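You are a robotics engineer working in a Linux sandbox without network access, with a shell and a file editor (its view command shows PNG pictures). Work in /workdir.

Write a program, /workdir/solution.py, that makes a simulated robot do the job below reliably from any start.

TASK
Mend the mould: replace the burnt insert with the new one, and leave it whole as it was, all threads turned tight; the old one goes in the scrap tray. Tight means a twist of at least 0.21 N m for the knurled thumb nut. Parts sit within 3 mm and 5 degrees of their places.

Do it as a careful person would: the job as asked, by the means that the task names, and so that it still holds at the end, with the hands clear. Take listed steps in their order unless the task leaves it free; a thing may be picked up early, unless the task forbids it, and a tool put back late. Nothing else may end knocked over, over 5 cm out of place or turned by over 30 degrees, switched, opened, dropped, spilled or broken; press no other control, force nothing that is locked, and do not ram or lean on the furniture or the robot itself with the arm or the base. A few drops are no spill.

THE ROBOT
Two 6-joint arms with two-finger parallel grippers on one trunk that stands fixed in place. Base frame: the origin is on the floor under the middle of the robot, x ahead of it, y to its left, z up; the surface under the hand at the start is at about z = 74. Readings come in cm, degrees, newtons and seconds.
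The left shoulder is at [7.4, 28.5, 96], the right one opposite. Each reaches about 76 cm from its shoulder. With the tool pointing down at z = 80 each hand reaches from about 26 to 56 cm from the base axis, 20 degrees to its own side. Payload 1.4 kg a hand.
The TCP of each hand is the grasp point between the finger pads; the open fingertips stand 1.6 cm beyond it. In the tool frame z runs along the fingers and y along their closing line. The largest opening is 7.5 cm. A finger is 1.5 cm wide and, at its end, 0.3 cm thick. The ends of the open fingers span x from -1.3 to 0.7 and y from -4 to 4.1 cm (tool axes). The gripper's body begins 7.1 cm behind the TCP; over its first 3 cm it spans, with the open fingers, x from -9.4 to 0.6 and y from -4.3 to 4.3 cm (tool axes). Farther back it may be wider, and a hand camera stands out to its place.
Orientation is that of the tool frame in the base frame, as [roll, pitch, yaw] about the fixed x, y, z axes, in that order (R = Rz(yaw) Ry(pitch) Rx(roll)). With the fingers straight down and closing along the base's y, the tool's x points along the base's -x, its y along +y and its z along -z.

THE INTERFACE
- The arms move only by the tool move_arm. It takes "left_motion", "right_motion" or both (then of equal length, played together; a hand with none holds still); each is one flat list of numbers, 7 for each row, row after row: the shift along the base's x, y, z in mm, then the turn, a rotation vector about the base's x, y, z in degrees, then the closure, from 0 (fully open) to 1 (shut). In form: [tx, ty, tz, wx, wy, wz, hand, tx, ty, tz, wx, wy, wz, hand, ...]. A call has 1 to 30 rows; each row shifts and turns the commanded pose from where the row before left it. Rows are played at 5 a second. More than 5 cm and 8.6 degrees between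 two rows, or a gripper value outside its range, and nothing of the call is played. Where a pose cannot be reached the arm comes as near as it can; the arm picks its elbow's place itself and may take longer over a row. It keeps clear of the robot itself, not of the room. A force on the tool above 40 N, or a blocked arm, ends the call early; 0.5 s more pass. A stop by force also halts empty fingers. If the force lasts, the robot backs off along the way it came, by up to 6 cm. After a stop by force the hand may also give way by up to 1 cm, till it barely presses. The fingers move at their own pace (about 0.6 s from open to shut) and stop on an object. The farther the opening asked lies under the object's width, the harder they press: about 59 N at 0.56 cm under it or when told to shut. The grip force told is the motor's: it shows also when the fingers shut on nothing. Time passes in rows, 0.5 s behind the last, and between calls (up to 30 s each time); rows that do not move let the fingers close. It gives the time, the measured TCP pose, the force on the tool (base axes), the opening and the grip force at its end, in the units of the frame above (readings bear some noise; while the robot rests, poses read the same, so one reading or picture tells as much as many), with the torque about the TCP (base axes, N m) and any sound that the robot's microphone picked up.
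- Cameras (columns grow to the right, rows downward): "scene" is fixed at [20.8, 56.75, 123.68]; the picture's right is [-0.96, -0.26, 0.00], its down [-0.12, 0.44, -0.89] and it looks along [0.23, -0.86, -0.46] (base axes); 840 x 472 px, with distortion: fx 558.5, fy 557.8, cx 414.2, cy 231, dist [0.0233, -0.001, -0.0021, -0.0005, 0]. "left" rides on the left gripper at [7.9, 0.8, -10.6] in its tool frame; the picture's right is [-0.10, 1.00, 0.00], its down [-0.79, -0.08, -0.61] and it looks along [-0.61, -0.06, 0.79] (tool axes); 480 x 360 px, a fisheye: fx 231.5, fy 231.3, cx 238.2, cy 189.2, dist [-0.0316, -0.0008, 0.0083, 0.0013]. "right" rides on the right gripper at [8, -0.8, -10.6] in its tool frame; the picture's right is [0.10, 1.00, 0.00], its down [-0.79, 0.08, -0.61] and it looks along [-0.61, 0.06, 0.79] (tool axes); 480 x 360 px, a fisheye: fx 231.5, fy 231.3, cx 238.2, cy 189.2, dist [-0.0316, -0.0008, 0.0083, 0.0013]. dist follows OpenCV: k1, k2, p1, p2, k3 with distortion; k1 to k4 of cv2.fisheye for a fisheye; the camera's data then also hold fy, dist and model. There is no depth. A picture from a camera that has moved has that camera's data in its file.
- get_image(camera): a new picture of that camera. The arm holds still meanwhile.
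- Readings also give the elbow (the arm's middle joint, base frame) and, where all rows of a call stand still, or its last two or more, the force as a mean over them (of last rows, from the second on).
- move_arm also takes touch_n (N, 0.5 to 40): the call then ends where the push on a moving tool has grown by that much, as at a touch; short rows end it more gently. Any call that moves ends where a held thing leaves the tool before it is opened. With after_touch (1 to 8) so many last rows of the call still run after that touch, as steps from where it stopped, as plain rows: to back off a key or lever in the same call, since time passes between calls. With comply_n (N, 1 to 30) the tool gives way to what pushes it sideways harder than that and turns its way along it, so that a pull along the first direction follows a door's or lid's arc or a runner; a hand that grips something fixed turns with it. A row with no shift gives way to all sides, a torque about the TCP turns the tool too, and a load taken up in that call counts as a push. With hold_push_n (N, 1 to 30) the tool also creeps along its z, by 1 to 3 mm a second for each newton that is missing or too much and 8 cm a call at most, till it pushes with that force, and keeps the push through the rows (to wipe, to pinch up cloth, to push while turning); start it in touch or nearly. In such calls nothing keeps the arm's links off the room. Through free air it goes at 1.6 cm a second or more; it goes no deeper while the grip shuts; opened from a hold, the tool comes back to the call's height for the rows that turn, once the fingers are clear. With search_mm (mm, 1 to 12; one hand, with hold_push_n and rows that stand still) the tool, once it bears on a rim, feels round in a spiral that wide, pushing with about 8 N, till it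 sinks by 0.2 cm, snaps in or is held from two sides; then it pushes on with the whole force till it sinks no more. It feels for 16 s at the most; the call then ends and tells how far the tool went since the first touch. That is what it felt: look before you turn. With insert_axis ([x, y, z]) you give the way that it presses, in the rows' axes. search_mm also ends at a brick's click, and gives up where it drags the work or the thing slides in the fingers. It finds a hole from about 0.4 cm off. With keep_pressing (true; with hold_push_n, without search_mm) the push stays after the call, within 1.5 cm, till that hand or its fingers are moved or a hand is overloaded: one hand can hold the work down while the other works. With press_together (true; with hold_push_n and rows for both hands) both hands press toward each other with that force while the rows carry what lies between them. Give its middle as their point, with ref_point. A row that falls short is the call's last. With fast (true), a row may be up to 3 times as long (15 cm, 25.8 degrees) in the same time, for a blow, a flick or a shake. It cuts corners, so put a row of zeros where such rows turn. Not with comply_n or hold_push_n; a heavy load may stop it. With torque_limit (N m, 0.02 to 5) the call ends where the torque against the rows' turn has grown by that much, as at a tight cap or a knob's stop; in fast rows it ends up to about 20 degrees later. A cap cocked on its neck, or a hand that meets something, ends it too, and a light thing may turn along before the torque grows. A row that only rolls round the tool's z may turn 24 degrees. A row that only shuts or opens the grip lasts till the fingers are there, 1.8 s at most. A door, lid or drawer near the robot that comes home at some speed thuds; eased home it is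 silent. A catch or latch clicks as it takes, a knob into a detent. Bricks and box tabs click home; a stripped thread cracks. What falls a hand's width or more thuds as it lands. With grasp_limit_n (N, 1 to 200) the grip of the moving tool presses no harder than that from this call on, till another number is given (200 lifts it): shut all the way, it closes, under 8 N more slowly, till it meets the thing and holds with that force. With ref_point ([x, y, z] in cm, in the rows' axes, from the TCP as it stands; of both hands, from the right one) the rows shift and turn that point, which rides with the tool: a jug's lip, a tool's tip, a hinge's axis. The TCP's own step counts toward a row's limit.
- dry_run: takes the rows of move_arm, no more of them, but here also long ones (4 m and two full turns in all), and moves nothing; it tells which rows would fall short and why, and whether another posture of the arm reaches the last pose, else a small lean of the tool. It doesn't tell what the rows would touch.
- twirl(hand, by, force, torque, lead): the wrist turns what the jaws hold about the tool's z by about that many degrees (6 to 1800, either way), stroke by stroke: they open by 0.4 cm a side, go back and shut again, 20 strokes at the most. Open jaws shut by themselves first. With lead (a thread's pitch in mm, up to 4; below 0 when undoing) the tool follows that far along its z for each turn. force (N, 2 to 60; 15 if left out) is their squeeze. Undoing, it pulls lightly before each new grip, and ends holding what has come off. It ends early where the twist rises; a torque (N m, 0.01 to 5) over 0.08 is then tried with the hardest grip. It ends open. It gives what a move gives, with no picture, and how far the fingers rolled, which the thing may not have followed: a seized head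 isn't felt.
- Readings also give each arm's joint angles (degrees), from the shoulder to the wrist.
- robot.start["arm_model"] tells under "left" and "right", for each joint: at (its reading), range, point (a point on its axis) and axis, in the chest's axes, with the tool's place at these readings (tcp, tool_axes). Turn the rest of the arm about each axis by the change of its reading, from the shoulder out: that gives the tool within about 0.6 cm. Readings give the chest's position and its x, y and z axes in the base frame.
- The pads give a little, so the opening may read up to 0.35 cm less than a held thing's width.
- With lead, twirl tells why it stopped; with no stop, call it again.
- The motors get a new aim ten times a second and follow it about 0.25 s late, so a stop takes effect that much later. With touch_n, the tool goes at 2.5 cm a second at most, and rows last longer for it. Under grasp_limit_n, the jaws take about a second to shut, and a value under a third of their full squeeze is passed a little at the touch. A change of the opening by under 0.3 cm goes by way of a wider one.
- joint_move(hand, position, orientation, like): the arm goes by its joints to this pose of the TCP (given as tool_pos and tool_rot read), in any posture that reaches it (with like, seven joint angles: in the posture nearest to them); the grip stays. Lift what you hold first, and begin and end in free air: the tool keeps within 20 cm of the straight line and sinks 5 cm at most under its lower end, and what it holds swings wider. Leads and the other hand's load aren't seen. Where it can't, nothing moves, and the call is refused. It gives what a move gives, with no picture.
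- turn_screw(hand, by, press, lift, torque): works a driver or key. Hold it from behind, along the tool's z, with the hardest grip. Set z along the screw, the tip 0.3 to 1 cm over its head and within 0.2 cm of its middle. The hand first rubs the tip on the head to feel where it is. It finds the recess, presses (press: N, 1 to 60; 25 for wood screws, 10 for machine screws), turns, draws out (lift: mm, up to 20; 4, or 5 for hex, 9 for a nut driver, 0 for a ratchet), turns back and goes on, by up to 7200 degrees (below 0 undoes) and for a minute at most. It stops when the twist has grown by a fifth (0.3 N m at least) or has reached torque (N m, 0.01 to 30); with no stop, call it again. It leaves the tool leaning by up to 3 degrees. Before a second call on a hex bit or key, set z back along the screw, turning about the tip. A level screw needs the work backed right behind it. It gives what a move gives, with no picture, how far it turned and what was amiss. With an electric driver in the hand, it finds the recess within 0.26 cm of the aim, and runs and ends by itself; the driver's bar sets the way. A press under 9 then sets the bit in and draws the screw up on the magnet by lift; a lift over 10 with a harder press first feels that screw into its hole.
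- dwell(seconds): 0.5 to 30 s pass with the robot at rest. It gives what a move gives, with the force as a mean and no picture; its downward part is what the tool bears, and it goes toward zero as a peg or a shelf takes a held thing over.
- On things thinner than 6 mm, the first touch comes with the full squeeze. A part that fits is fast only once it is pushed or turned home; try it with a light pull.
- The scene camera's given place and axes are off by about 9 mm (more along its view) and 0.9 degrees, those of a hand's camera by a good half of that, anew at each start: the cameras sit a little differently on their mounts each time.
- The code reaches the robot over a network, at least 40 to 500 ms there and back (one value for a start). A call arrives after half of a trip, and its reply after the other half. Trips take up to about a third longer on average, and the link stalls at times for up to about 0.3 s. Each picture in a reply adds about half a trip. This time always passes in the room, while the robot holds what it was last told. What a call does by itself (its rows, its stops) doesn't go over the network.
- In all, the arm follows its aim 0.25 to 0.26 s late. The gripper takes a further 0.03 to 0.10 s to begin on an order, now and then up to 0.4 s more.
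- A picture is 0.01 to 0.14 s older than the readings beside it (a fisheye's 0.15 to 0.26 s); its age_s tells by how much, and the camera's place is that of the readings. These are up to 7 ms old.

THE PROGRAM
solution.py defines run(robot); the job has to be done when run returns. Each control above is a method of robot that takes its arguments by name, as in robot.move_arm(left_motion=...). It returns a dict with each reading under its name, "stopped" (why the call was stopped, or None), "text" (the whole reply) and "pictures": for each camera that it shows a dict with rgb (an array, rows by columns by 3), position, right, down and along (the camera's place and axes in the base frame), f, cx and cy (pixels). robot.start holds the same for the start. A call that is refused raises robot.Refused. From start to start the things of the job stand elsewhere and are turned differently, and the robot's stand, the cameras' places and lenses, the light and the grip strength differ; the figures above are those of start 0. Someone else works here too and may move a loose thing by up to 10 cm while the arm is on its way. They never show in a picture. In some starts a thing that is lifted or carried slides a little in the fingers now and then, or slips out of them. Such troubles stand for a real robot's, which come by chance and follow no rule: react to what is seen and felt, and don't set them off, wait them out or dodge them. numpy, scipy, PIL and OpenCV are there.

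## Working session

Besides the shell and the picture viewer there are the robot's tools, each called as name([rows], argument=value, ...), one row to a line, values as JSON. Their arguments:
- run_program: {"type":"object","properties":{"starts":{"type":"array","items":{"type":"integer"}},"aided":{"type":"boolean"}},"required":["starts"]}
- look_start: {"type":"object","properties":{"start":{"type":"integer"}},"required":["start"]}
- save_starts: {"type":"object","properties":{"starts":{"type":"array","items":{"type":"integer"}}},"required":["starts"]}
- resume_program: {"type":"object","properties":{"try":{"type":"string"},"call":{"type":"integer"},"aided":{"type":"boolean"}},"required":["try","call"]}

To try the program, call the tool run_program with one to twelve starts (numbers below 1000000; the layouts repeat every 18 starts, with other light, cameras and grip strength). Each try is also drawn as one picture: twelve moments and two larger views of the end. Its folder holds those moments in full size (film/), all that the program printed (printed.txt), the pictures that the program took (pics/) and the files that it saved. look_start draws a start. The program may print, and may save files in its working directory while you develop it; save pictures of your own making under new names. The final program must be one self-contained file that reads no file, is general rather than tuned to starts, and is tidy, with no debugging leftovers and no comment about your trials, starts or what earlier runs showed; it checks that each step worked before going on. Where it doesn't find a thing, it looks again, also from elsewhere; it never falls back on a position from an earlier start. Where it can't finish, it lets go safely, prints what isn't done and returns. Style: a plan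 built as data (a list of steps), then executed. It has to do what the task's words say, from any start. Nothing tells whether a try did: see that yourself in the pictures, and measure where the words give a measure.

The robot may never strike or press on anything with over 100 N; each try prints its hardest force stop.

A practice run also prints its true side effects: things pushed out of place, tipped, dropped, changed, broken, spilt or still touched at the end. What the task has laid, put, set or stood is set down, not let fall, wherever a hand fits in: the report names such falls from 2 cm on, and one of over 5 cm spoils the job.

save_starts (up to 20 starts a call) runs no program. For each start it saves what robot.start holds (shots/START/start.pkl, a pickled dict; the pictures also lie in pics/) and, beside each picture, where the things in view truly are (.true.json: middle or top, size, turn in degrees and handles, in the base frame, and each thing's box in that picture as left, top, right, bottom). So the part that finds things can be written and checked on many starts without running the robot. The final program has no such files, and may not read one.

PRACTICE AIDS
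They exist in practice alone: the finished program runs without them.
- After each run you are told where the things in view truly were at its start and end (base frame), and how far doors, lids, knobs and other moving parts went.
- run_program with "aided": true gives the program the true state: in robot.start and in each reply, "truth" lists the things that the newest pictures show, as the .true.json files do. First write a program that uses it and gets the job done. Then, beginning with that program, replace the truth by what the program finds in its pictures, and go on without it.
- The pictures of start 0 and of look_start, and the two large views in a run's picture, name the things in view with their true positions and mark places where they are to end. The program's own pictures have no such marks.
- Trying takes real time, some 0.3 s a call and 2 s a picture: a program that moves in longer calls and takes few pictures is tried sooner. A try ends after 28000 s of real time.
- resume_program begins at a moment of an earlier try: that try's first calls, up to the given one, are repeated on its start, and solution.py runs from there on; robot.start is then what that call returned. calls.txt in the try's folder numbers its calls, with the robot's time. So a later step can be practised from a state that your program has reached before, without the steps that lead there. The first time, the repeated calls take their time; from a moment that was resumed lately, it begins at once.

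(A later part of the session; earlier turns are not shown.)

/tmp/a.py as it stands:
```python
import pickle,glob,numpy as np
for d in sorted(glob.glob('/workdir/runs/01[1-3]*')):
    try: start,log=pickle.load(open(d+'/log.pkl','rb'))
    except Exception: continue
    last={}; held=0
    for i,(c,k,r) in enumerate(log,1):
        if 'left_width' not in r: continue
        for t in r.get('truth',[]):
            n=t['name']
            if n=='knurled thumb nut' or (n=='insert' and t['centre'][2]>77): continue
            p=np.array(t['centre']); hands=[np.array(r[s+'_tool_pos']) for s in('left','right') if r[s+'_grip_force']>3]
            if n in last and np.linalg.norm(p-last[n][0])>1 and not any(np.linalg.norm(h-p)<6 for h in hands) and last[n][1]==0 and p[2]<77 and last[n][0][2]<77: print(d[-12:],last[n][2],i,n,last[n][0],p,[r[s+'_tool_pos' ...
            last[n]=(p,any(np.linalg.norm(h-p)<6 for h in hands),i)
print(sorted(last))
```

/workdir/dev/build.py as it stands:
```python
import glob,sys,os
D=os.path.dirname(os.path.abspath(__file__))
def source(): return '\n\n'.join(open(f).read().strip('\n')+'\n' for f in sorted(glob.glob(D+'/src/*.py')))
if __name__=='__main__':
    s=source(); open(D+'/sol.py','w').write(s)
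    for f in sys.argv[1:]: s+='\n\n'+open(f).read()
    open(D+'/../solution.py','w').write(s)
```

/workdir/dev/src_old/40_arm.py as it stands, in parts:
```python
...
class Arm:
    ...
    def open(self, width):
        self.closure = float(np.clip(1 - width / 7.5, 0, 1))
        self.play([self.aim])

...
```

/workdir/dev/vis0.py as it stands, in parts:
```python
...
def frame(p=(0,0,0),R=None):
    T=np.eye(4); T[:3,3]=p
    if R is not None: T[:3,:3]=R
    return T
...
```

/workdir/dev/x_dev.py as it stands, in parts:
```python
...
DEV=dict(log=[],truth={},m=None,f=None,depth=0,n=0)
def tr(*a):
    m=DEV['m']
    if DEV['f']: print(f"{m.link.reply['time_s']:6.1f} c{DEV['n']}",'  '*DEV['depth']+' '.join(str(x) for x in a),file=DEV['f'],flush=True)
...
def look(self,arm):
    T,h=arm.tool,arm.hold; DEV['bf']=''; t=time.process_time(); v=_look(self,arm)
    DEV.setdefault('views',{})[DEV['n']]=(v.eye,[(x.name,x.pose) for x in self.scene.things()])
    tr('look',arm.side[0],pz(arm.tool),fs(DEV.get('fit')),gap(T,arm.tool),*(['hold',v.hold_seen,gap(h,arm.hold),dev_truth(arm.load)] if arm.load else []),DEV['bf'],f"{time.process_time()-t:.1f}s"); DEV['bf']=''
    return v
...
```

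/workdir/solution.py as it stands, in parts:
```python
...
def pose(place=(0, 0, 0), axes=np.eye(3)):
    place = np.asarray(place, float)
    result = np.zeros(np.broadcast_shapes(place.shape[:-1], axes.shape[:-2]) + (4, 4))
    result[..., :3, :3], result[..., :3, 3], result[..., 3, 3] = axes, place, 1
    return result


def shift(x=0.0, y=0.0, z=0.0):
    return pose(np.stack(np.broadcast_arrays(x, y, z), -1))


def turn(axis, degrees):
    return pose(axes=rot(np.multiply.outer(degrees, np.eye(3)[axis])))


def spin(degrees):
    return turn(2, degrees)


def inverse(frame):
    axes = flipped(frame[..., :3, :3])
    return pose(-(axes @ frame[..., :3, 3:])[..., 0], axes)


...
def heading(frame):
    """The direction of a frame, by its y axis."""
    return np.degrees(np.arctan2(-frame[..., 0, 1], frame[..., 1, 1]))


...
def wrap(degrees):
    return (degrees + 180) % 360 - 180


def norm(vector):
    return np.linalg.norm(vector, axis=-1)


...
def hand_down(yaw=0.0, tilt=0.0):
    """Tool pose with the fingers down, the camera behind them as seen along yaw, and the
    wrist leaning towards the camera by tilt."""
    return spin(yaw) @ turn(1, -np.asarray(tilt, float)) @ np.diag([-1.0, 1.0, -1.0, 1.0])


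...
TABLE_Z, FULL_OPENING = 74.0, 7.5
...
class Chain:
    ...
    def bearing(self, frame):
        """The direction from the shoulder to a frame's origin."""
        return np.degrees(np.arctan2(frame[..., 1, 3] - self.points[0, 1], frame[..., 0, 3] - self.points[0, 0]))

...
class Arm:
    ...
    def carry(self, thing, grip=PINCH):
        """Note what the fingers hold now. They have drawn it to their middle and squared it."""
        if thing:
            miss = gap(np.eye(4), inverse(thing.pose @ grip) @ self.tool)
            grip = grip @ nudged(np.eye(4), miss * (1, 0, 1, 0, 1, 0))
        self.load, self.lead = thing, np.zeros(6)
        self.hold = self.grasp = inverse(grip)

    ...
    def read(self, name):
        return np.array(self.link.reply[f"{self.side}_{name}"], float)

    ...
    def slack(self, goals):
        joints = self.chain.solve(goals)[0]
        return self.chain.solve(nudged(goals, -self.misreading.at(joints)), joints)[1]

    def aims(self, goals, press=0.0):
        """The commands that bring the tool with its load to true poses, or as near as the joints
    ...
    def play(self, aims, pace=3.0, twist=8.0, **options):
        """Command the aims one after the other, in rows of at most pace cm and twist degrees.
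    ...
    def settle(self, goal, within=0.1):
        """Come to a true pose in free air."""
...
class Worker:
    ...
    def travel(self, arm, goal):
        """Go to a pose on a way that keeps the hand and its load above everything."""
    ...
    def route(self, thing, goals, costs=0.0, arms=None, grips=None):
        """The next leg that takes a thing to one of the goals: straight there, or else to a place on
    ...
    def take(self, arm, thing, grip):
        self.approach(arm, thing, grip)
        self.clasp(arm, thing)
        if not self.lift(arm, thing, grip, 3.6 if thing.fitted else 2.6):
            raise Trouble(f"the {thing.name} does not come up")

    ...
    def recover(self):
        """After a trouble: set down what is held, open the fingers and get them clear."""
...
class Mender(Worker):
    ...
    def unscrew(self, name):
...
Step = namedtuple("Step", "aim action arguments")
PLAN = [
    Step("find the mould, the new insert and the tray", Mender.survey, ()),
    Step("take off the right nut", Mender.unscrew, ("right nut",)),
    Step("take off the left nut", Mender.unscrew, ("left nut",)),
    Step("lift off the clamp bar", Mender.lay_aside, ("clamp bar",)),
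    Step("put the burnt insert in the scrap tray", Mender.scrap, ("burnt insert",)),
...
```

```bash
cd /workdir/dev; sed -i "s/n=t\['name'\]$/n=t['name']\n            if 'centre' not in t: continue/" /tmp/a.py; python3 /tmp/a.py
cat > x_drop.py <<'E'
# ---- experiment: drop things in many places and photograph the outcome
def drop_at(m,arm,frame,tag):
    thing=arm.load
    m.travel(arm,frame@inverse(arm.hold)); arm.settle(frame@inverse(arm.hold))
    arm.carry(None); arm.play([thing.shape.width+1.5]); arm.play([arm.aim]*4)
    place=frame[:3,3]; thing.pose=None; thing.fitted=False
    arm.play(arm.aims(shift(z=3.2)@arm.tool),1.0); m.look(arm); n=[DEV['n']]
    for dz,dyaw in((15,0),(12.5,50),(12.5,-50)):
        try:
            g=shift(place[0]-1,place[1],TABLE_Z+dz); g=g@hand_down(arm.chain.bearing(g)+dyaw,12)
            if arm.slack(g[None])[0]<3: continue
            m.travel(arm,g); m.look(arm); n.append(DEV['n'])
        except Trouble: pass
    tr('DROP',thing.name,tag,place,n,[(t['name'],t['centre'],t['yaw'],t['tilt']) for t in DEV['truth'] if 'centre' in t and norm(np.array(t['centre'][:2])-place[:2])<14 and t['name']==({'right nut':'knurled thumb nut','left nut':'knurled thumb nut','new insert':'insert'}).get(thing.name,thing.name) and not(t['name']=='insert' and t['tilt']==0 and abs(t['centre'][2]-78)<.1)])
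    DEV.setdefault('drops',[]).append((thing.name,tag,place,n))
    pickle.dump(DEV['drops'],open('drops.pkl','wb'))
def exp_steps(m):
    rng=np.random.default_rng(int(abs(m.link.robot.start['right_tool_pos'][0]*1000))); sc=m.scene
    def nutdrop(arm):
        nut=arm.load; M=sc.mould.pose; k=rng.integers(6); home=M@nut.home; yaw=spin(heading(nut.pose)-heading(M)); e=np.sign(nut.home[1,3])
        off=[(.1,0,1.6),(.3,.25,2.8),(-11,e*4,-.5),(-11,e*4,-2.6),(-6,0,2.6),(-1.8,e*1,2.6)][k]
        drop_at(m,arm,home@shift(*off)@yaw,k)
    m.park=nutdrop
    for name in('right nut','left nut'):
        try: m.unscrew(name)
        except Trouble: pass
    del m.park
    for thing in(sc.bar,sc.burnt,sc.spare):
        try:
            k=rng.integers(6)
            if thing is sc.bar: goal=sc.mould.pose@thing.home@shift([.1,-1.0,-3.2,-5.5,-7,-8.5][k],rng.normal()*.3,[2.4,3.6,3.6,3.6,3.6,3.6][k])@spin(rng.normal()*2*(k>0))
            elif thing is sc.burnt: goal=sc.mould.pose@thing.home@shift([-.25,-.6,-1.5,-2.8,-4.2,-5.5][k],rng.normal()*.4,[2.6,3.8,3.8,3.8,3.8,3.8][k])@spin(rng.normal()*4)
            else: goal=shift(*thing.pose[:2,3],TABLE_Z+5)@spin(heading(thing.pose))@turn(k%2,[0,0,40,40,-25,-40][k])
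            leg,_=m.route(thing,thing.pose); thing.pose=leg.source; m.take(leg.arm,thing,leg.grip)
            if thing is sc.bar and abs(wrap(heading(goal)-heading(thing.pose)))>90: goal=goal@spin(180)
            drop_at(m,leg.arm,goal,k)
        except Trouble as t:
            try: m.recover()
            except Trouble: pass
PLAN[1:-1]=[Step('drop things',exp_steps,())]
E
python3 build.py x_dev.py x_drop.py; python3 -c "
import ast;ast.parse(open('/workdir/solution.py').read())"
```

```text
s/012_start0 1 1 jaw pad [25.5  8.  75.7] [44.5 63.5 75.7] [[26.87, 34.03, 97.78], [29.86, -25.82, 100.13]]
s/012_start0 1 2 jaw pad [44.5 63.5 75.7] [25.5  8.  75.7] [[26.89, 34.02, 97.77], [27.04, -33.86, 97.81]]
s/012_start0 2 2 jaw pad [25.5  8.  75.7] [44.5 63.5 75.7] [[26.89, 34.02, 97.77], [27.04, -33.86, 97.81]]
s/012_start0 2 3 jaw pad [44.5 63.5 75.7] [25.5  8.  75.7] [[26.89, 34.02, 97.78], [26.75, -33.92, 92.0]]
s/012_start0 3 3 jaw pad [25.5  8.  75.7] [44.5 63.5 75.7] [[26.89, 34.02, 97.78], [26.75, -33.92, 92.0]]
s/012_start0 3 4 jaw pad [44.5 63.5 75.7] [25.5  8.  75.7] [[26.9, 34.02, 97.78], [26.74, -33.94, 91.97]]
s/012_start0 4 4 jaw pad [25.5  8.  75.7] [44.5 63.5 75.7] [[26.9, 34.02, 97.78], [26.74, -33.94, 91.97]]
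s/012_start0 4 6 jaw pad [44.5 63.5 75.7] [25.5  8.  75.7] [[26.9, 34.02, 97.78], [26.74, -33.97, 91.97]]
s/012_start0 6 6 jaw pad [25.5  8.  75.7] [44.5 63.5 75.7] [[26.9, 34.02, 97.78], [26.74, -33.97, 91.97]]
s/012_start0 6 8 jaw pad [44.5 63.5 75.7] [25.5  8.  75.7] [[26.9, 34.03, 97.79], [27.04, -34.06, 97.67]]
s/012_start0 8 8 jaw pad [25.5  8.  75.7] [44.5 63.5 75.7] [[26.9, 34.03, 97.79], [27.04, -34.06, 97.67]]
s/012_start0 8 9 jaw pad [44.5 63.5 75.7] [25.5  8.  75.7] [[27.01, 34.15, 92.15], [27.07, -34.05, 97.66]]
s/012_start0 9 9 jaw pad [25.5  8.  75.7] [44.5 63.5 75.7] [[27.01, 34.15, 92.15], [27.07, -34.05, 97.66]]
s/012_start0 9 10 jaw pad [44.5 63.5 75.7] [25.5  8.  75.7] [[27.02, 34.11, 92.12], [27.07, -34.05, 97.66]]
s/012_start0 10 10 jaw pad [25.5  8.  75.7] [44.5 63.5 75.7] [[27.02, 34.11, 92.12], [27.07, -34.05, 97.66]]
s/012_start0 10 12 jaw pad [44.5 63.5 75.7] [25.5  8.  75.7] [[27.01, 34.14, 92.13], [27.07, -34.05, 97.66]]
s/012_start0 12 12 jaw pad [25.5  8.  75.7] [44.5 63.5 75.7] [[27.01, 34.14, 92.13], [27.07, -34.05, 97.66]]
s/012_start0 12 14 jaw pad [44.5 63.5 75.7] [25.5  8.  75.7] [[27.14, 34.04, 97.74], [27.07, -34.05, 97.67]]
s/012_start0 14 14 jaw pad [25.5  8.  75.7] [44.5 63.5 75.7] [[27.14, 34.04, 97.74], [27.07, -34.05, 97.67]]
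s/012_start0 14 15 jaw pad [44.5 63.5 75.7] [25.5  8.  75.7] [[27.13, 34.04, 97.79], [27.08, -34.05, 97.67]]
s/012_start0 15 15 jaw pad [25.5  8.  75.7] [44.5 63.5 75.7] [[27.13, 34.04, 97.79], [27.08, -34.05, 97.67]]
s/012_start0 15 16 jaw pad [44.5 63.5 75.7] [25.5  8.  75.7] [[27.13, 34.04, 97.79], [43.88, -11.93, 96.47]]
s/012_start0 16 16 jaw pad [25.5  8.  75.7] [44.5 63.5 75.7] [[27.13, 34.04, 97.79], [43.88, -11.93, 96.47]]
s/012_start0 16 18 jaw pad [44.5 63.5 75.7] [25.5  8.  75.7] [[27.13, 34.05, 97.82], [34.24, -7.89, 95.82]]
s/012_start0 18 18 jaw pad [25.5  8.  75.7] [44.5 63.5 75.7] [[27.13, 34.05, 97.82], [34.24, -7.89, 95.82]]
s/012_start0 18 20 jaw pad [44.5 63.5 75.7] [25.5  8.  75.7] [[27.13, 34.06, 97.83], [28.1, -29.64, 95.83]]
s/012_start0 20 20 jaw pad [25.5  8.  75.7] [44.5 63.5 75.7] [[27.13, 34.06, 97.83], [28.1, -29.64, 95.83]]
s/012_start0 20 22 jaw pad [44.5 63.5 75.7] [25.5  8.  75.7] [[27.14, 34.06, 97.84], [41.77, -44.07, 96.18]]
s/012_start0 24 24 jaw pad [25.5  8.  75.7] [44.5 63.5 75.7] [[27.14, 34.06, 97.84], [51.81, -28.14, 96.08]]
s/012_start0 24 26 jaw pad [44.5 63.5 75.7] [25.5  8.  75.7] [[27.14, 34.06, 97.85], [26.75, -33.73, 98.07]]
s/012_start0 26 26 jaw pad [25.5  8.  75.7] [44.5 63.5 75.7] [[27.14, 34.06, 97.85], [26.75, -33.73, 98.07]]
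s/012_start0 26 27 jaw pad [44.5 63.5 75.7] [25.5  8.  75.7] [[27.14, 34.06, 97.85], [26.75, -33.75, 98.07]]
s/012_start0 27 27 jaw pad [25.5  8.  75.7] [44.5 63.5 75.7] [[27.14, 34.06, 97.85], [26.75, -33.75, 98.07]]
s/012_start0 27 28 jaw pad [44.5 63.5 75.7] [25.5  8.  75.7] [[43.88, 12.19, 96.23], [26.75, -33.75, 98.06]]
s/012_start0 32 34 jaw pad [25.5  8.  75.7] [44.5 63.5 75.7] [[42.41, 44.2, 95.83], [26.73, -33.76, 98.06]]
s/012_start0 34 34 jaw pad [44.5 63.5 75.7] [25.5  8.  75.7] [[42.41, 44.2, 95.83], [26.73, -33.76, 98.06]]
s/012_start0 36 36 jaw pad [25.5  8.  75.7] [44.5 63.5 75.7] [[52.21, 27.8, 95.98], [26.73, -33.76, 98.06]]
s/012_start0 36 38 jaw pad [44.5 63.5 75.7] [25.5  8.  75.7] [[27.59, 33.72, 97.78], [26.72, -33.77, 98.06]]
s/012_start0 38 38 jaw pad [25.5  8.  75.7] [44.5 63.5 75.7] [[27.59, 33.72, 97.78], [26.72, -33.77, 98.06]]
s/012_start0 38 39 jaw pad [44.5 63.5 75.7] [25.5  8.  75.7] [[27.63, 33.72, 97.77], [26.68, -33.72, 98.04]]
s/012_start0 39 39 jaw pad [25.5  8.  75.7] [44.5 63.5 75.7] [[27.63, 33.72, 97.77], [26.68, -33.72, 98.04]]
s/012_start0 39 40 jaw pad [44.5 63.5 75.7] [25.5  8.  75.7] [[27.62, 33.72, 97.77], [47.28, -30.11, 85.48]]
s/012_start0 40 40 jaw pad [25.5  8.  75.7] [44.5 63.5 75.7] [[27.62, 33.72, 97.77], [47.28, -30.11, 85.48]]
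s/012_start0 40 42 jaw pad [44.5 63.5 75.7] [25.5  8.  75.7] [[27.62, 33.73, 97.77], [47.1, -29.61, 85.22]]
s/012_start0 42 42 jaw pad [25.5  8.  75.7] [44.5 63.5 75.7] [[27.62, 33.73, 97.77], [47.1, -29.61, 85.22]]
s/012_start0 42 44 jaw pad [44.5 63.5 75.7] [25.5  8.  75.7] [[27.61, 33.73, 97.77], [47.49, -29.38, 85.49]]
s/012_start0 44 44 jaw pad [25.5  8.  75.7] [44.5 63.5 75.7] [[27.61, 33.73, 97.77], [47.49, -29.38, 85.49]]
s/012_start0 44 46 jaw pad [44.5 63.5 75.7] [25.5  8.  75.7] [[27.61, 33.73, 97.77], [47.48, -29.35, 85.5]]
s/012_start0 46 46 jaw pad [25.5  8.  75.7] [44.5 63.5 75.7] [[27.61, 33.73, 97.77], [47.48, -29.35, 85.5]]
s/012_start0 46 47 jaw pad [44.5 63.5 75.7] [25.5  8.  75.7] [[27.61, 33.73, 97.77], [47.56, -29.4, 84.66]]
s/012_start0 47 47 jaw pad [25.5  8.  75.7] [44.5 63.5 75.7] [[27.61, 33.73, 97.77], [47.56, -29.4, 84.66]]
s/012_start0 47 49 jaw pad [44.5 63.5 75.7] [25.5  8.  75.7] [[27.6, 33.74, 97.77], [47.65, -29.42, 84.5]]
s/012_start0 49 49 jaw pad [25.5  8.  75.7] [44.5 63.5 75.7] [[27.6, 33.74, 97.77], [47.65, -29.42, 84.5]]
s/012_start0 49 51 jaw pad [44.5 63.5 75.7] [25.5  8.  75.7] [[27.6, 33.74, 97.77], [47.48, -29.53, 81.13]]
s/012_start0 51 51 jaw pad [25.5  8.  75.7] [44.5 63.5 75.7] [[27.6, 33.74, 97.77], [47.48, -29.53, 81.13]]
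s/012_start0 51 52 jaw pad [44.5 63.5 75.7] [25.5  8.  75.7] [[27.59, 33.74, 97.77], [47.54, -29.55, 81.16]]
s/012_start0 52 52 jaw pad [25.5  8.  75.7] [44.5 63.5 75.7] [[27.59, 33.74, 97.77], [47.54, -29.55, 81.16]]
s/012_start0 52 53 jaw pad [44.5 63.5 75.7] [25.5  8.  75.7] [[27.59, 33.74, 97.78], [47.54, -30.2, 81.13]]
s/012_start0 53 53 jaw pad [25.5  8.  75.7] [44.5 63.5 75.7] [[27.59, 33.74, 97.78], [47.54, -30.2, 81.13]]
s/012_start0 53 54 jaw pad [44.5 63.5 75.7] [25.5  8.  75.7] [[27.59, 33.74, 97.78], [47.55, -29.46, 81.51]]
s/012_start0 54 54 jaw pad [25.5  8.  75.7] [44.5 63.5 75.7] [[27.59, 33.74, 97.78], [47.55, -29.46, 81.51]]
s/012_start0 54 56 jaw pad [44.5 63.5 75.7] [25.5  8.  75.7] [[27.58, 33.74, 97.78], [47.57, -29.47, 81.49]]
s/012_start0 56 56 jaw pad [25.5  8.  75.7] [44.5 63.5 75.7] [[27.58, 33.74, 97.78], [47.57, -29.47, 81.49]]
s/012_start0 56 57 jaw pad [44.5 63.5 75.7] [25.5  8.  75.7] [[27.58, 33.75, 97.78], [47.63, -30.14, 81.49]]
s/012_start0 57 57 jaw pad [25.5  8.  75.7] [44.5 63.5 75.7] [[27.58, 33.75, 97.78], [47.63, -30.14, 81.49]]
s/012_start0 57 59 jaw pad [44.5 63.5 75.7] [25.5  8.  75.7] [[27.58, 33.75, 97.78], [47.51, -29.38, 81.32]]
s/012_start0 59 59 jaw pad [25.5  8.  75.7] [44.5 63.5 75.7] [[27.58, 33.75, 97.78], [47.51, -29.38, 81.32]]
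s/012_start0 59 60 jaw pad [44.5 63.5 75.7] [25.5  8.  75.7] [[27.57, 33.75, 97.78], [47.58, -29.48, 81.36]]
s/012_start0 60 60 jaw pad [25.5  8.  75.7] [44.5 63.5 75.7] [[27.57, 33.75, 97.78], [47.58, -29.48, 81.36]]
s/012_start0 60 61 jaw pad [44.5 63.5 75.7] [25.5  8.  75.7] [[27.57, 33.75, 97.78], [47.64, -30.25, 81.38]]
s/012_start0 61 61 jaw pad [25.5  8.  75.7] [44.5 63.5 75.7] [[27.57, 33.75, 97.78], [47.64, -30.25, 81.38]]
s/012_start0 61 62 jaw pad [44.5 63.5 75.7] [25.5  8.  75.7] [[27.57, 33.75, 97.78], [47.67, -29.55, 81.66]]
s/012_start0 62 62 jaw pad [25.5  8.  75.7] [44.5 63.5 75.7] [[27.57, 33.75, 97.78], [47.67, -29.55, 81.66]]
s/012_start0 62 63 jaw pad [44.5 63.5 75.7] [25.5  8.  75.7] [[27.57, 33.75, 97.79], [47.58, -29.55, 81.61]]
s/012_start0 63 63 jaw pad [25.5  8.  75.7] [44.5 63.5 75.7] [[27.57, 33.75, 97.79], [47.58, -29.55, 81.61]]
s/012_start0 63 64 jaw pad [44.5 63.5 75.7] [25.5  8.  75.7] [[27.56, 33.75, 97.79], [47.59, -30.11, 81.6]]
s/012_start0 64 64 jaw pad [25.5  8.  75.7] [44.5 63.5 75.7] [[27.56, 33.75, 97.79], [47.59, -30.11, 81.6]]
s/012_start0 64 65 jaw pad [44.5 63.5 75.7] [25.5  8.  75.7] [[27.56, 33.75, 97.79], [47.65, -29.62, 81.71]]
s/012_start0 65 65 jaw pad [25.5  8.  75.7] [44.5 63.5 75.7] [[27.56, 33.75, 97.79], [47.65, -29.62, 81.71]]
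s/012_start0 65 66 jaw pad [44.5 63.5 75.7] [25.5  8.  75.7] [[27.56, 33.75, 97.79], [47.56, -29.56, 81.68]]
s/012_start0 66 66 jaw pad [25.5  8.  75.7] [44.5 63.5 75.7] [[27.56, 33.75, 97.79], [47.56, -29.56, 81.68]]
s/012_start0 66 67 jaw pad [44.5 63.5 75.7] [25.5  8.  75.7] [[27.56, 33.76, 97.79], [47.56, -30.07, 81.64]]
s/012_start0 67 67 jaw pad [25.5  8.  75.7] [44.5 63.5 75.7] [[27.56, 33.76, 97.79], [47.56, -30.07, 81.64]]
s/012_start0 67 68 jaw pad [44.5 63.5 75.7] [25.5  8.  75.7] [[27.55, 33.76, 97.79], [47.66, -29.46, 81.76]]
s/012_start0 68 68 jaw pad [25.5  8.  75.7] [44.5 63.5 75.7] [[27.55, 33.76, 97.79], [47.66, -29.46, 81.76]]
s/012_start0 68 69 jaw pad [44.5 63.5 75.7] [25.5  8.  75.7] [[27.55, 33.76, 97.79], [47.59, -29.51, 81.74]]
s/012_start0 69 69 jaw pad [25.5  8.  75.7] [44.5 63.5 75.7] [[27.55, 33.76, 97.79], [47.59, -29.51, 81.74]]
s/012_start0 69 70 jaw pad [44.5 63.5 75.7] [25.5  8.  75.7] [[27.55, 33.76, 97.79], [47.58, -30.15, 81.74]]
s/012_start0 70 70 jaw pad [25.5  8.  75.7] [44.5 63.5 75.7] [[27.55, 33.76, 97.79], [47.58, -30.15, 81.74]]
s/012_start0 70 71 jaw pad [44.5 63.5 75.7] [25.5  8.  75.7] [[27.55, 33.76, 97.8], [47.68, -29.5, 81.9]]
s/012_start0 71 71 jaw pad [25.5  8.  75.7] [44.5 63.5 75.7] [[27.55, 33.76, 97.8], [47.68, -29.5, 81.9]]
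s/012_start0 71 72 jaw pad [44.5 63.5 75.7] [25.5  8.  75.7] [[27.55, 33.76, 97.8], [47.55, -29.52, 81.87]]
s/012_start0 72 72 jaw pad [25.5  8.  75.7] [44.5 63.5 75.7] [[27.55, 33.76, 97.8], [47.55, -29.52, 81.87]]
s/012_start0 72 73 jaw pad [44.5 63.5 75.7] [25.5  8.  75.7] [[27.54, 33.76, 97.8], [47.58, -30.08, 81.85]]
s/012_start0 73 73 jaw pad [25.5  8.  75.7] [44.5 63.5 75.7] [[27.54, 33.76, 97.8], [47.58, -30.08, 81.85]]
s/012_start0 73 74 jaw pad [44.5 63.5 75.7] [25.5  8.  75.7] [[27.54, 33.76, 97.8], [47.56, -29.46, 81.83]]
s/012_start0 74 74 jaw pad [25.5  8.  75.7] [44.5 63.5 75.7] [[27.54, 33.76, 97.8], [47.56, -29.46, 81.83]]
s/012_start0 74 75 jaw pad [44.5 63.5 75.7] [25.5  8.  75.7] [[27.54, 33.76, 97.8], [47.56, -29.48, 81.8]]
s/012_start0 75 75 jaw pad [25.5  8.  75.7] [44.5 63.5 75.7] [[27.54, 33.76, 97.8], [47.56, -29.48, 81.8]]
s/012_start0 75 76 jaw pad [44.5 63.5 75.7] [25.5  8.  75.7] [[27.54, 33.76, 97.8], [47.64, -30.04, 81.8]]
s/012_start0 76 76 jaw pad [25.5  8.  75.7] [44.5 63.5 75.7] [[27.54, 33.76, 97.8], [47.64, -30.04, 81.8]]
s/012_start0 76 77 jaw pad [44.5 63.5 75.7] [25.5  8.  75.7] [[27.54, 33.76, 97.8], [47.76, -29.41, 82.1]]
s/012_start0 77 77 jaw pad [25.5  8.  75.7] [44.5 63.5 75.7] [[27.54, 33.76, 97.8], [47.76, -29.41, 82.1]]
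s/012_start0 77 78 jaw pad [44.5 63.5 75.7] [25.5  8.  75.7] [[27.56, 33.74, 97.81], [47.56, -29.41, 82.0]]
s/012_start0 78 78 jaw pad [25.5  8.  75.7] [44.5 63.5 75.7] [[27.56, 33.74, 97.81], [47.56, -29.41, 82.0]]
s/012_start0 78 79 jaw pad [44.5 63.5 75.7] [25.5  8.  75.7] [[27.56, 33.74, 97.82], [47.63, -30.28, 81.96]]
s/012_start0 79 79 jaw pad [25.5  8.  75.7] [44.5 63.5 75.7] [[27.56, 33.74, 97.82], [47.63, -30.28, 81.96]]
s/012_start0 79 80 jaw pad [44.5 63.5 75.7] [25.5  8.  75.7] [[27.56, 33.74, 97.82], [47.64, -29.46, 82.13]]
s/012_start0 80 80 jaw pad [25.5  8.  75.7] [44.5 63.5 75.7] [[27.56, 33.74, 97.82], [47.64, -29.46, 82.13]]
s/012_start0 80 81 jaw pad [44.5 63.5 75.7] [25.5  8.  75.7] [[27.56, 33.74, 97.82], [47.58, -29.45, 82.1]]
s/012_start0 81 81 jaw pad [25.5  8.  75.7] [44.5 63.5 75.7] [[27.56, 33.74, 97.82], [47.58, -29.45, 82.1]]
s/012_start0 81 82 jaw pad [44.5 63.5 75.7] [25.5  8.  75.7] [[27.56, 33.74, 97.82], [47.64, -30.13, 82.11]]
s/012_start0 82 82 jaw pad [25.5  8.  75.7] [44.5 63.5 75.7] [[27.56, 33.74, 97.82], [47.64, -30.13, 82.11]]
s/012_start0 82 83 jaw pad [44.5 63.5 75.7] [25.5  8.  75.7] [[27.56, 33.74, 97.82], [47.54, -30.08, 82.2]]
s/012_start0 83 83 jaw pad [25.5  8.  75.7] [44.5 63.5 75.7] [[27.56, 33.74, 97.82], [47.54, -30.08, 82.2]]
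s/012_start0 83 84 jaw pad [44.5 63.5 75.7] [25.5  8.  75.7] [[27.56, 33.74, 97.82], [47.66, -30.09, 82.09]]
s/012_start0 84 84 jaw pad [25.5  8.  75.7] [44.5 63.5 75.7] [[27.56, 33.74, 97.82], [47.66, -30.09, 82.09]]
s/012_start0 84 85 jaw pad [44.5 63.5 75.7] [25.5  8.  75.7] [[27.55, 33.74, 97.82], [47.72, -29.52, 82.03]]
s/012_start0 85 85 jaw pad [25.5  8.  75.7] [44.5 63.5 75.7] [[27.55, 33.74, 97.82], [47.72, -29.52, 82.03]]
s/012_start0 85 86 jaw pad [44.5 63.5 75.7] [25.5  8.  75.7] [[27.55, 33.74, 97.82], [47.57, -29.45, 81.95]]
s/012_start0 86 86 jaw pad [25.5  8.  75.7] [44.5 63.5 75.7] [[27.55, 33.74, 97.82], [47.57, -29.45, 81.95]]
s/012_start0 86 87 jaw pad [44.5 63.5 75.7] [25.5  8.  75.7] [[27.55, 33.74, 97.82], [47.7, -30.1, 82.11]]
s/012_start0 87 87 jaw pad [25.5  8.  75.7] [44.5 63.5 75.7] [[27.55, 33.74, 97.82], [47.7, -30.1, 82.11]]
s/012_start0 87 88 jaw pad [44.5 63.5 75.7] [25.5  8.  75.7] [[27.55, 33.75, 97.83], [47.59, -30.05, 84.28]]
s/012_start0 88 88 jaw pad [25.5  8.  75.7] [44.5 63.5 75.7] [[27.55, 33.75, 97.83], [47.59, -30.05, 84.28]]
s/012_start0 88 90 jaw pad [44.5 63.5 75.7] [25.5  8.  75.7] [[27.55, 33.75, 97.83], [48.1, -38.77, 80.98]]
s/012_start0 90 90 jaw pad [25.5  8.  75.7] [44.5 63.5 75.7] [[27.55, 33.75, 97.83], [48.1, -38.77, 80.98]]
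s/012_start0 90 92 jaw pad [44.5 63.5 75.7] [25.5  8.  75.7] [[27.55, 33.75, 97.83], [47.98, -38.54, 77.34]]
s/012_start0 92 92 jaw pad [25.5  8.  75.7] [44.5 63.5 75.7] [[27.55, 33.75, 97.83], [47.98, -38.54, 77.34]]
s/012_start0 92 93 jaw pad [44.5 63.5 75.7] [25.5  8.  75.7] [[27.55, 33.75, 97.83], [47.62, -38.6, 76.11]]
s/012_start0 93 93 jaw pad [25.5  8.  75.7] [44.5 63.5 75.7] [[27.55, 33.75, 97.83], [47.62, -38.6, 76.11]]
s/012_start0 93 94 jaw pad [44.5 63.5 75.7] [25.5  8.  75.7] [[27.55, 33.75, 97.83], [47.45, -38.63, 78.94]]
s/012_start0 94 94 jaw pad [25.5  8.  75.7] [44.5 63.5 75.7] [[27.55, 33.75, 97.83], [47.45, -38.63, 78.94]]
s/012_start0 94 96 jaw pad [44.5 63.5 75.7] [25.5  8.  75.7] [[27.55, 33.75, 97.83], [47.47, -38.63, 78.93]]
s/012_start0 96 96 jaw pad [25.5  8.  75.7] [44.5 63.5 75.7] [[27.55, 33.75, 97.83], [47.47, -38.63, 78.93]]
s/012_start0 96 97 jaw pad [44.5 63.5 75.7] [25.5  8.  75.7] [[27.54, 33.75, 97.83], [47.75, -4.47, 85.54]]
s/012_start0 97 97 jaw pad [25.5  8.  75.7] [44.5 63.5 75.7] [[27.54, 33.75, 97.83], [47.75, -4.47, 85.54]]
s/012_start0 97 99 jaw pad [44.5 63.5 75.7] [25.5  8.  75.7] [[27.54, 33.75, 97.83], [46.92, -4.19, 85.01]]
s/012_start0 99 99 jaw pad [25.5  8.  75.7] [44.5 63.5 75.7] [[27.54, 33.75, 97.83], [46.92, -4.19, 85.01]]
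< truncated lines 140-2181 >
... pad [49.5 63.5 75.7] [30.5  8.  75.7] [[29.81, 34.95, 98.26], [52.05, -3.93, 81.78]]
013_start125 137 137 jaw pad [30.5  8.  75.7] [49.5 63.5 75.7] [[29.81, 34.95, 98.26], [52.05, -3.93, 81.78]]
013_start125 137 138 jaw pad [49.5 63.5 75.7] [30.5  8.  75.7] [[29.81, 34.95, 98.26], [51.97, -3.87, 81.65]]
013_start125 138 138 jaw pad [30.5  8.  75.7] [49.5 63.5 75.7] [[29.81, 34.95, 98.26], [51.97, -3.87, 81.65]]
013_start125 138 139 jaw pad [49.5 63.5 75.7] [30.5  8.  75.7] [[29.8, 34.95, 98.26], [52.77, -4.43, 81.62]]
013_start125 139 139 jaw pad [30.5  8.  75.7] [49.5 63.5 75.7] [[29.8, 34.95, 98.26], [52.77, -4.43, 81.62]]
013_start125 139 140 jaw pad [49.5 63.5 75.7] [30.5  8.  75.7] [[29.8, 34.95, 98.26], [51.97, -3.89, 81.52]]
013_start125 140 140 jaw pad [30.5  8.  75.7] [49.5 63.5 75.7] [[29.8, 34.95, 98.26], [51.97, -3.89, 81.52]]
013_start125 140 141 jaw pad [49.5 63.5 75.7] [30.5  8.  75.7] [[29.8, 34.95, 98.26], [51.98, -3.91, 81.5]]
013_start125 141 141 jaw pad [30.5  8.  75.7] [49.5 63.5 75.7] [[29.8, 34.95, 98.26], [51.98, -3.91, 81.5]]
013_start125 141 142 jaw pad [49.5 63.5 75.7] [30.5  8.  75.7] [[29.8, 34.94, 98.26], [52.8, -4.5, 81.38]]
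013_start125 142 142 jaw pad [30.5  8.  75.7] [49.5 63.5 75.7] [[29.8, 34.94, 98.26], [52.8, -4.5, 81.38]]
013_start125 142 143 jaw pad [49.5 63.5 75.7] [30.5  8.  75.7] [[29.8, 34.95, 98.26], [52.08, -3.87, 82.08]]
013_start125 143 143 jaw pad [30.5  8.  75.7] [49.5 63.5 75.7] [[29.8, 34.95, 98.26], [52.08, -3.87, 82.08]]
013_start125 143 144 jaw pad [49.5 63.5 75.7] [30.5  8.  75.7] [[29.8, 34.95, 98.26], [51.99, -3.87, 81.96]]
013_start125 144 144 jaw pad [30.5  8.  75.7] [49.5 63.5 75.7] [[29.8, 34.95, 98.26], [51.99, -3.87, 81.96]]
013_start125 144 145 jaw pad [49.5 63.5 75.7] [30.5  8.  75.7] [[29.8, 34.95, 98.26], [52.76, -4.41, 81.8]]
013_start125 145 145 jaw pad [30.5  8.  75.7] [49.5 63.5 75.7] [[29.8, 34.95, 98.26], [52.76, -4.41, 81.8]]
013_start125 145 146 jaw pad [49.5 63.5 75.7] [30.5  8.  75.7] [[29.8, 34.95, 98.26], [51.93, -3.92, 81.83]]
013_start125 146 146 jaw pad [30.5  8.  75.7] [49.5 63.5 75.7] [[29.8, 34.95, 98.26], [51.93, -3.92, 81.83]]
013_start125 146 147 jaw pad [49.5 63.5 75.7] [30.5  8.  75.7] [[29.8, 34.95, 98.26], [51.97, -3.92, 81.76]]
013_start125 147 147 jaw pad [30.5  8.  75.7] [49.5 63.5 75.7] [[29.8, 34.95, 98.26], [51.97, -3.92, 81.76]]
013_start125 147 148 jaw pad [49.5 63.5 75.7] [30.5  8.  75.7] [[29.8, 34.94, 98.28], [52.79, -4.48, 81.64]]
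013_start125 148 148 jaw pad [30.5  8.  75.7] [49.5 63.5 75.7] [[29.8, 34.94, 98.28], [52.79, -4.48, 81.64]]
013_start125 148 149 jaw pad [49.5 63.5 75.7] [30.5  8.  75.7] [[29.8, 34.94, 98.28], [51.94, -3.93, 81.82]]
013_start125 149 149 jaw pad [30.5  8.  75.7] [49.5 63.5 75.7] [[29.8, 34.94, 98.28], [51.94, -3.93, 81.82]]
013_start125 149 150 jaw pad [49.5 63.5 75.7] [30.5  8.  75.7] [[29.8, 34.94, 98.28], [51.99, -3.91, 81.86]]
013_start125 150 150 jaw pad [30.5  8.  75.7] [49.5 63.5 75.7] [[29.8, 34.94, 98.28], [51.99, -3.91, 81.86]]
013_start125 150 151 jaw pad [49.5 63.5 75.7] [30.5  8.  75.7] [[29.8, 34.94, 98.28], [52.84, -4.52, 81.77]]
013_start125 151 151 jaw pad [30.5  8.  75.7] [49.5 63.5 75.7] [[29.8, 34.94, 98.28], [52.84, -4.52, 81.77]]
013_start125 151 152 jaw pad [49.5 63.5 75.7] [30.5  8.  75.7] [[29.8, 34.94, 98.28], [52.06, -3.9, 82.11]]
013_start125 152 152 jaw pad [30.5  8.  75.7] [49.5 63.5 75.7] [[29.8, 34.94, 98.28], [52.06, -3.9, 82.11]]
013_start125 152 153 jaw pad [49.5 63.5 75.7] [30.5  8.  75.7] [[29.8, 34.94, 98.28], [51.99, -3.89, 81.77]]
013_start125 153 153 jaw pad [30.5  8.  75.7] [49.5 63.5 75.7] [[29.8, 34.94, 98.28], [51.99, -3.89, 81.77]]
013_start125 153 154 jaw pad [49.5 63.5 75.7] [30.5  8.  75.7] [[29.8, 34.94, 98.28], [52.75, -4.37, 81.67]]
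013_start125 154 154 jaw pad [30.5  8.  75.7] [49.5 63.5 75.7] [[29.8, 34.94, 98.28], [52.75, -4.37, 81.67]]
013_start125 154 155 jaw pad [49.5 63.5 75.7] [30.5  8.  75.7] [[29.8, 34.94, 98.28], [52.75, -4.42, 81.82]]
013_start125 155 155 jaw pad [30.5  8.  75.7] [49.5 63.5 75.7] [[29.8, 34.94, 98.28], [52.75, -4.42, 81.82]]
013_start125 155 156 jaw pad [49.5 63.5 75.7] [30.5  8.  75.7] [[29.8, 34.94, 98.28], [52.75, -4.37, 81.77]]
013_start125 156 156 jaw pad [30.5  8.  75.7] [49.5 63.5 75.7] [[29.8, 34.94, 98.28], [52.75, -4.37, 81.77]]
013_start125 156 157 jaw pad [49.5 63.5 75.7] [30.5  8.  75.7] [[29.8, 34.94, 98.28], [52.04, -3.88, 82.15]]
013_start125 157 157 jaw pad [30.5  8.  75.7] [49.5 63.5 75.7] [[29.8, 34.94, 98.28], [52.04, -3.88, 82.15]]
013_start125 157 158 jaw pad [49.5 63.5 75.7] [30.5  8.  75.7] [[29.8, 34.94, 98.28], [51.97, -3.88, 81.99]]
013_start125 158 158 jaw pad [30.5  8.  75.7] [49.5 63.5 75.7] [[29.8, 34.94, 98.28], [51.97, -3.88, 81.99]]
013_start125 158 159 jaw pad [49.5 63.5 75.7] [30.5  8.  75.7] [[29.79, 34.94, 98.28], [52.73, -4.38, 81.87]]
013_start125 159 159 jaw pad [30.5  8.  75.7] [49.5 63.5 75.7] [[29.79, 34.94, 98.28], [52.73, -4.38, 81.87]]
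013_start125 159 160 jaw pad [49.5 63.5 75.7] [30.5  8.  75.7] [[29.79, 34.94, 98.28], [52.82, -4.43, 82.07]]
013_start125 160 160 jaw pad [30.5  8.  75.7] [49.5 63.5 75.7] [[29.79, 34.94, 98.28], [52.82, -4.43, 82.07]]
013_start125 160 161 jaw pad [49.5 63.5 75.7] [30.5  8.  75.7] [[29.79, 34.94, 98.28], [52.78, -4.45, 81.92]]
013_start125 161 161 jaw pad [30.5  8.  75.7] [49.5 63.5 75.7] [[29.79, 34.94, 98.28], [52.78, -4.45, 81.92]]
013_start125 161 162 jaw pad [49.5 63.5 75.7] [30.5  8.  75.7] [[29.79, 34.94, 98.28], [51.86, -4.01, 81.8]]
013_start125 162 162 jaw pad [30.5  8.  75.7] [49.5 63.5 75.7] [[29.79, 34.94, 98.28], [51.86, -4.01, 81.8]]
013_start125 162 163 jaw pad [49.5 63.5 75.7] [30.5  8.  75.7] [[29.79, 34.94, 98.28], [51.99, -3.91, 81.81]]
013_start125 163 163 jaw pad [30.5  8.  75.7] [49.5 63.5 75.7] [[29.79, 34.94, 98.28], [51.99, -3.91, 81.81]]
013_start125 163 164 jaw pad [49.5 63.5 75.7] [30.5  8.  75.7] [[29.79, 34.95, 98.28], [52.69, -4.46, 81.93]]
013_start125 164 164 jaw pad [30.5  8.  75.7] [49.5 63.5 75.7] [[29.79, 34.95, 98.28], [52.69, -4.46, 81.93]]
013_start125 164 165 jaw pad [49.5 63.5 75.7] [30.5  8.  75.7] [[29.79, 34.94, 98.28], [52.6, -4.25, 84.19]]
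013_start125 165 165 jaw pad [30.5  8.  75.7] [49.5 63.5 75.7] [[29.79, 34.94, 98.28], [52.6, -4.25, 84.19]]
013_start125 165 167 jaw pad [49.5 63.5 75.7] [30.5  8.  75.7] [[29.79, 34.95, 98.28], [43.16, 3.73, 80.9]]
013_start125 167 167 jaw pad [30.5  8.  75.7] [49.5 63.5 75.7] [[29.79, 34.95, 98.28], [43.16, 3.73, 80.9]]
013_start125 167 169 jaw pad [49.5 63.5 75.7] [30.5  8.  75.7] [[29.79, 34.94, 98.28], [42.97, 3.7, 77.15]]
013_start125 169 169 jaw pad [30.5  8.  75.7] [49.5 63.5 75.7] [[29.79, 34.94, 98.28], [42.97, 3.7, 77.15]]
013_start125 169 170 jaw pad [49.5 63.5 75.7] [30.5  8.  75.7] [[29.79, 34.95, 98.28], [43.25, 3.55, 75.85]]
013_start125 170 170 jaw pad [30.5  8.  75.7] [49.5 63.5 75.7] [[29.79, 34.95, 98.28], [43.25, 3.55, 75.85]]
013_start125 170 171 jaw pad [49.5 63.5 75.7] [30.5  8.  75.7] [[29.79, 34.94, 98.28], [43.01, 3.6, 78.6]]
013_start125 171 171 jaw pad [30.5  8.  75.7] [49.5 63.5 75.7] [[29.79, 34.94, 98.28], [43.01, 3.6, 78.6]]
013_start125 171 173 jaw pad [49.5 63.5 75.7] [30.5  8.  75.7] [[29.79, 34.95, 98.28], [43.05, 3.45, 78.55]]
013_start125 173 173 jaw pad [30.5  8.  75.7] [49.5 63.5 75.7] [[29.79, 34.95, 98.28], [43.05, 3.45, 78.55]]
013_start125 173 174 jaw pad [49.5 63.5 75.7] [30.5  8.  75.7] [[29.79, 34.94, 98.28], [52.68, -16.81, 85.45]]
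013_start125 174 174 jaw pad [30.5  8.  75.7] [49.5 63.5 75.7] [[29.79, 34.94, 98.28], [52.68, -16.81, 85.45]]
013_start125 174 176 jaw pad [49.5 63.5 75.7] [30.5  8.  75.7] [[29.79, 34.94, 98.28], [52.7, -17.18, 85.08]]
013_start125 176 176 jaw pad [30.5  8.  75.7] [49.5 63.5 75.7] [[29.79, 34.94, 98.28], [52.7, -17.18, 85.08]]
013_start125 176 178 jaw pad [49.5 63.5 75.7] [30.5  8.  75.7] [[29.79, 34.95, 98.28], [52.64, -17.11, 82.09]]
013_start125 178 178 jaw pad [30.5  8.  75.7] [49.5 63.5 75.7] [[29.79, 34.95, 98.28], [52.64, -17.11, 82.09]]
013_start125 178 179 jaw pad [49.5 63.5 75.7] [30.5  8.  75.7] [[29.79, 34.95, 98.28], [52.68, -17.1, 82.09]]
013_start125 179 179 jaw pad [30.5  8.  75.7] [49.5 63.5 75.7] [[29.79, 34.95, 98.28], [52.68, -17.1, 82.09]]
013_start125 179 180 jaw pad [49.5 63.5 75.7] [30.5  8.  75.7] [[29.78, 34.95, 98.28], [52.65, -17.14, 85.26]]
013_start125 180 180 jaw pad [30.5  8.  75.7] [49.5 63.5 75.7] [[29.78, 34.95, 98.28], [52.65, -17.14, 85.26]]
013_start125 180 182 jaw pad [49.5 63.5 75.7] [30.5  8.  75.7] [[29.78, 34.95, 98.28], [37.86, -15.75, 82.6]]
013_start125 182 182 jaw pad [30.5  8.  75.7] [49.5 63.5 75.7] [[29.78, 34.95, 98.28], [37.86, -15.75, 82.6]]
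013_start125 182 184 jaw pad [49.5 63.5 75.7] [30.5  8.  75.7] [[29.78, 34.95, 98.28], [37.9, -15.67, 78.92]]
013_start125 184 184 jaw pad [30.5  8.  75.7] [49.5 63.5 75.7] [[29.78, 34.95, 98.28], [37.9, -15.67, 78.92]]
013_start125 184 185 jaw pad [49.5 63.5 75.7] [30.5  8.  75.7] [[29.78, 34.95, 98.28], [37.9, -15.69, 77.76]]
013_start125 185 185 jaw pad [30.5  8.  75.7] [49.5 63.5 75.7] [[29.78, 34.95, 98.28], [37.9, -15.69, 77.76]]
013_start125 185 186 jaw pad [49.5 63.5 75.7] [30.5  8.  75.7] [[29.78, 34.95, 98.28], [37.77, -15.75, 80.62]]
013_start125 186 186 jaw pad [30.5  8.  75.7] [49.5 63.5 75.7] [[29.78, 34.95, 98.28], [37.77, -15.75, 80.62]]
013_start125 186 188 jaw pad [49.5 63.5 75.7] [30.5  8.  75.7] [[29.78, 34.95, 98.28], [37.81, -15.73, 80.76]]
013_start125 188 188 jaw pad [30.5  8.  75.7] [49.5 63.5 75.7] [[29.78, 34.95, 98.28], [37.81, -15.73, 80.76]]
013_start125 188 189 jaw pad [49.5 63.5 75.7] [30.5  8.  75.7] [[29.78, 34.95, 98.29], [48.42, -16.83, 83.31]]
013_start125 189 189 jaw pad [30.5  8.  75.7] [49.5 63.5 75.7] [[29.78, 34.95, 98.29], [48.42, -16.83, 83.31]]
013_start125 189 191 jaw pad [49.5 63.5 75.7] [30.5  8.  75.7] [[29.78, 34.95, 98.29], [48.44, -17.21, 82.98]]
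013_start125 191 191 jaw pad [30.5  8.  75.7] [49.5 63.5 75.7] [[29.78, 34.95, 98.29], [48.44, -17.21, 82.98]]
013_start125 191 193 jaw pad [49.5 63.5 75.7] [30.5  8.  75.7] [[29.78, 34.95, 98.29], [48.44, -17.06, 80.18]]
013_start125 193 193 jaw pad [30.5  8.  75.7] [49.5 63.5 75.7] [[29.78, 34.95, 98.29], [48.44, -17.06, 80.18]]
013_start125 193 194 jaw pad [49.5 63.5 75.7] [30.5  8.  75.7] [[29.78, 34.95, 98.29], [48.44, -17.09, 80.17]]
013_start125 194 194 jaw pad [30.5  8.  75.7] [49.5 63.5 75.7] [[29.78, 34.95, 98.29], [48.44, -17.09, 80.17]]
013_start125 194 195 jaw pad [49.5 63.5 75.7] [30.5  8.  75.7] [[29.78, 34.95, 98.29], [48.37, -17.13, 83.49]]
013_start125 195 195 jaw pad [30.5  8.  75.7] [49.5 63.5 75.7] [[29.78, 34.95, 98.29], [48.37, -17.13, 83.49]]
013_start125 195 197 jaw pad [49.5 63.5 75.7] [30.5  8.  75.7] [[29.78, 34.95, 98.29], [28.85, -2.12, 82.92]]
013_start125 197 197 jaw pad [30.5  8.  75.7] [49.5 63.5 75.7] [[29.78, 34.95, 98.29], [28.85, -2.12, 82.92]]
013_start125 197 199 jaw pad [49.5 63.5 75.7] [30.5  8.  75.7] [[29.78, 34.95, 98.29], [28.84, -2.13, 79.34]]
013_start125 199 199 jaw pad [30.5  8.  75.7] [49.5 63.5 75.7] [[29.78, 34.95, 98.29], [28.84, -2.13, 79.34]]
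013_start125 199 200 jaw pad [49.5 63.5 75.7] [30.5  8.  75.7] [[29.78, 34.95, 98.29], [28.8, -2.04, 78.24]]
013_start125 200 200 jaw pad [30.5  8.  75.7] [49.5 63.5 75.7] [[29.78, 34.95, 98.29], [28.8, -2.04, 78.24]]
013_start125 200 201 jaw pad [49.5 63.5 75.7] [30.5  8.  75.7] [[29.78, 34.95, 98.29], [28.84, -2.18, 81.13]]
013_start125 201 201 jaw pad [30.5  8.  75.7] [49.5 63.5 75.7] [[29.78, 34.95, 98.29], [28.84, -2.18, 81.13]]
013_start125 201 203 jaw pad [49.5 63.5 75.7] [30.5  8.  75.7] [[29.78, 34.94, 98.29], [25.37, -32.98, 97.79]]
013_start125 203 203 jaw pad [30.5  8.  75.7] [49.5 63.5 75.7] [[29.78, 34.94, 98.29], [25.37, -32.98, 97.79]]
013_start125 203 204 jaw pad [49.5 63.5 75.7] [30.5  8.  75.7] [[29.77, 34.92, 98.27], [25.4, -32.99, 97.78]]
013_start125 204 204 jaw pad [30.5  8.  75.7] [49.5 63.5 75.7] [[29.77, 34.92, 98.27], [25.4, -32.99, 97.78]]
013_start125 204 205 jaw pad [49.5 63.5 75.7] [30.5  8.  75.7] [[29.01, -0.74, 81.13], [25.41, -32.99, 97.79]]
013_start125 289 289 jaw pad [30.5  8.  75.7] [49.5 63.5 75.7] [[29.78, 35.06, 98.12], [43.01, 3.71, 79.09]]
013_start125 289 291 jaw pad [49.5 63.5 75.7] [30.5  8.  75.7] [[29.78, 35.06, 98.12], [43.0, 3.68, 76.15]]
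013_start125 291 291 jaw pad [30.5  8.  75.7] [49.5 63.5 75.7] [[29.78, 35.06, 98.12], [43.0, 3.68, 76.15]]
013_start125 291 292 jaw pad [49.5 63.5 75.7] [30.5  8.  75.7] [[29.78, 35.06, 98.12], [43.04, 3.68, 76.16]]
013_start125 292 292 jaw pad [30.5  8.  75.7] [49.5 63.5 75.7] [[29.78, 35.06, 98.12], [43.04, 3.68, 76.16]]
013_start125 292 293 jaw pad [49.5 63.5 75.7] [30.5  8.  75.7] [[29.78, 35.06, 98.12], [42.96, 3.65, 78.31]]
013_start125 293 293 jaw pad [30.5  8.  75.7] [49.5 63.5 75.7] [[29.78, 35.06, 98.12], [42.96, 3.65, 78.31]]
013_start125 293 295 jaw pad [49.5 63.5 75.7] [30.5  8.  75.7] [[29.77, 35.06, 98.12], [51.85, -3.74, 85.35]]
013_start125 295 295 jaw pad [30.5  8.  75.7] [49.5 63.5 75.7] [[29.77, 35.06, 98.12], [51.85, -3.74, 85.35]]
013_start125 295 297 jaw pad [49.5 63.5 75.7] [30.5  8.  75.7] [[29.77, 35.06, 98.13], [52.09, -4.59, 84.66]]
013_start125 299 299 jaw pad [30.5  8.  75.7] [49.5 63.5 75.7] [[29.77, 35.06, 98.13], [52.65, -4.42, 84.47]]
013_start125 299 301 jaw pad [49.5 63.5 75.7] [30.5  8.  75.7] [[29.77, 35.06, 98.13], [52.85, -4.53, 82.96]]
013_start125 301 301 jaw pad [30.5  8.  75.7] [49.5 63.5 75.7] [[29.77, 35.06, 98.13], [52.85, -4.53, 82.96]]
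013_start125 301 303 jaw pad [49.5 63.5 75.7] [30.5  8.  75.7] [[29.77, 35.06, 98.13], [52.9, -4.44, 82.26]]
013_start125 303 303 jaw pad [30.5  8.  75.7] [49.5 63.5 75.7] [[29.77, 35.06, 98.13], [52.9, -4.44, 82.26]]
013_start125 303 305 jaw pad [49.5 63.5 75.7] [30.5  8.  75.7] [[29.77, 35.06, 98.13], [52.76, -4.26, 82.03]]
013_start125 305 305 jaw pad [30.5  8.  75.7] [49.5 63.5 75.7] [[29.77, 35.06, 98.13], [52.76, -4.26, 82.03]]
013_start125 305 307 jaw pad [49.5 63.5 75.7] [30.5  8.  75.7] [[29.77, 35.06, 98.13], [52.09, -4.02, 82.05]]
013_start125 307 307 jaw pad [30.5  8.  75.7] [49.5 63.5 75.7] [[29.77, 35.06, 98.13], [52.09, -4.02, 82.05]]
013_start125 307 309 jaw pad [49.5 63.5 75.7] [30.5  8.  75.7] [[29.77, 35.06, 98.13], [52.84, -4.38, 82.14]]
013_start125 366 366 jaw pad [30.5  8.  75.7] [49.5 63.5 75.7] [[29.73, 35.06, 98.17], [52.13, -4.66, 84.71]]
013_start125 366 368 jaw pad [49.5 63.5 75.7] [30.5  8.  75.7] [[29.73, 35.05, 98.17], [52.09, -4.12, 85.37]]
013_start125 368 368 jaw pad [30.5  8.  75.7] [49.5 63.5 75.7] [[29.73, 35.05, 98.17], [52.09, -4.12, 85.37]]
013_start125 368 370 jaw pad [49.5 63.5 75.7] [30.5  8.  75.7] [[29.73, 35.06, 98.17], [52.04, -3.93, 85.42]]
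['black-tipped post strap', 'burnt insert', 'clamp bar', 'gripper jaw', 'insert', 'jaw pad', 'leaflet', 'lock pin', 'pasted negative plate', 'scrap tray']
```

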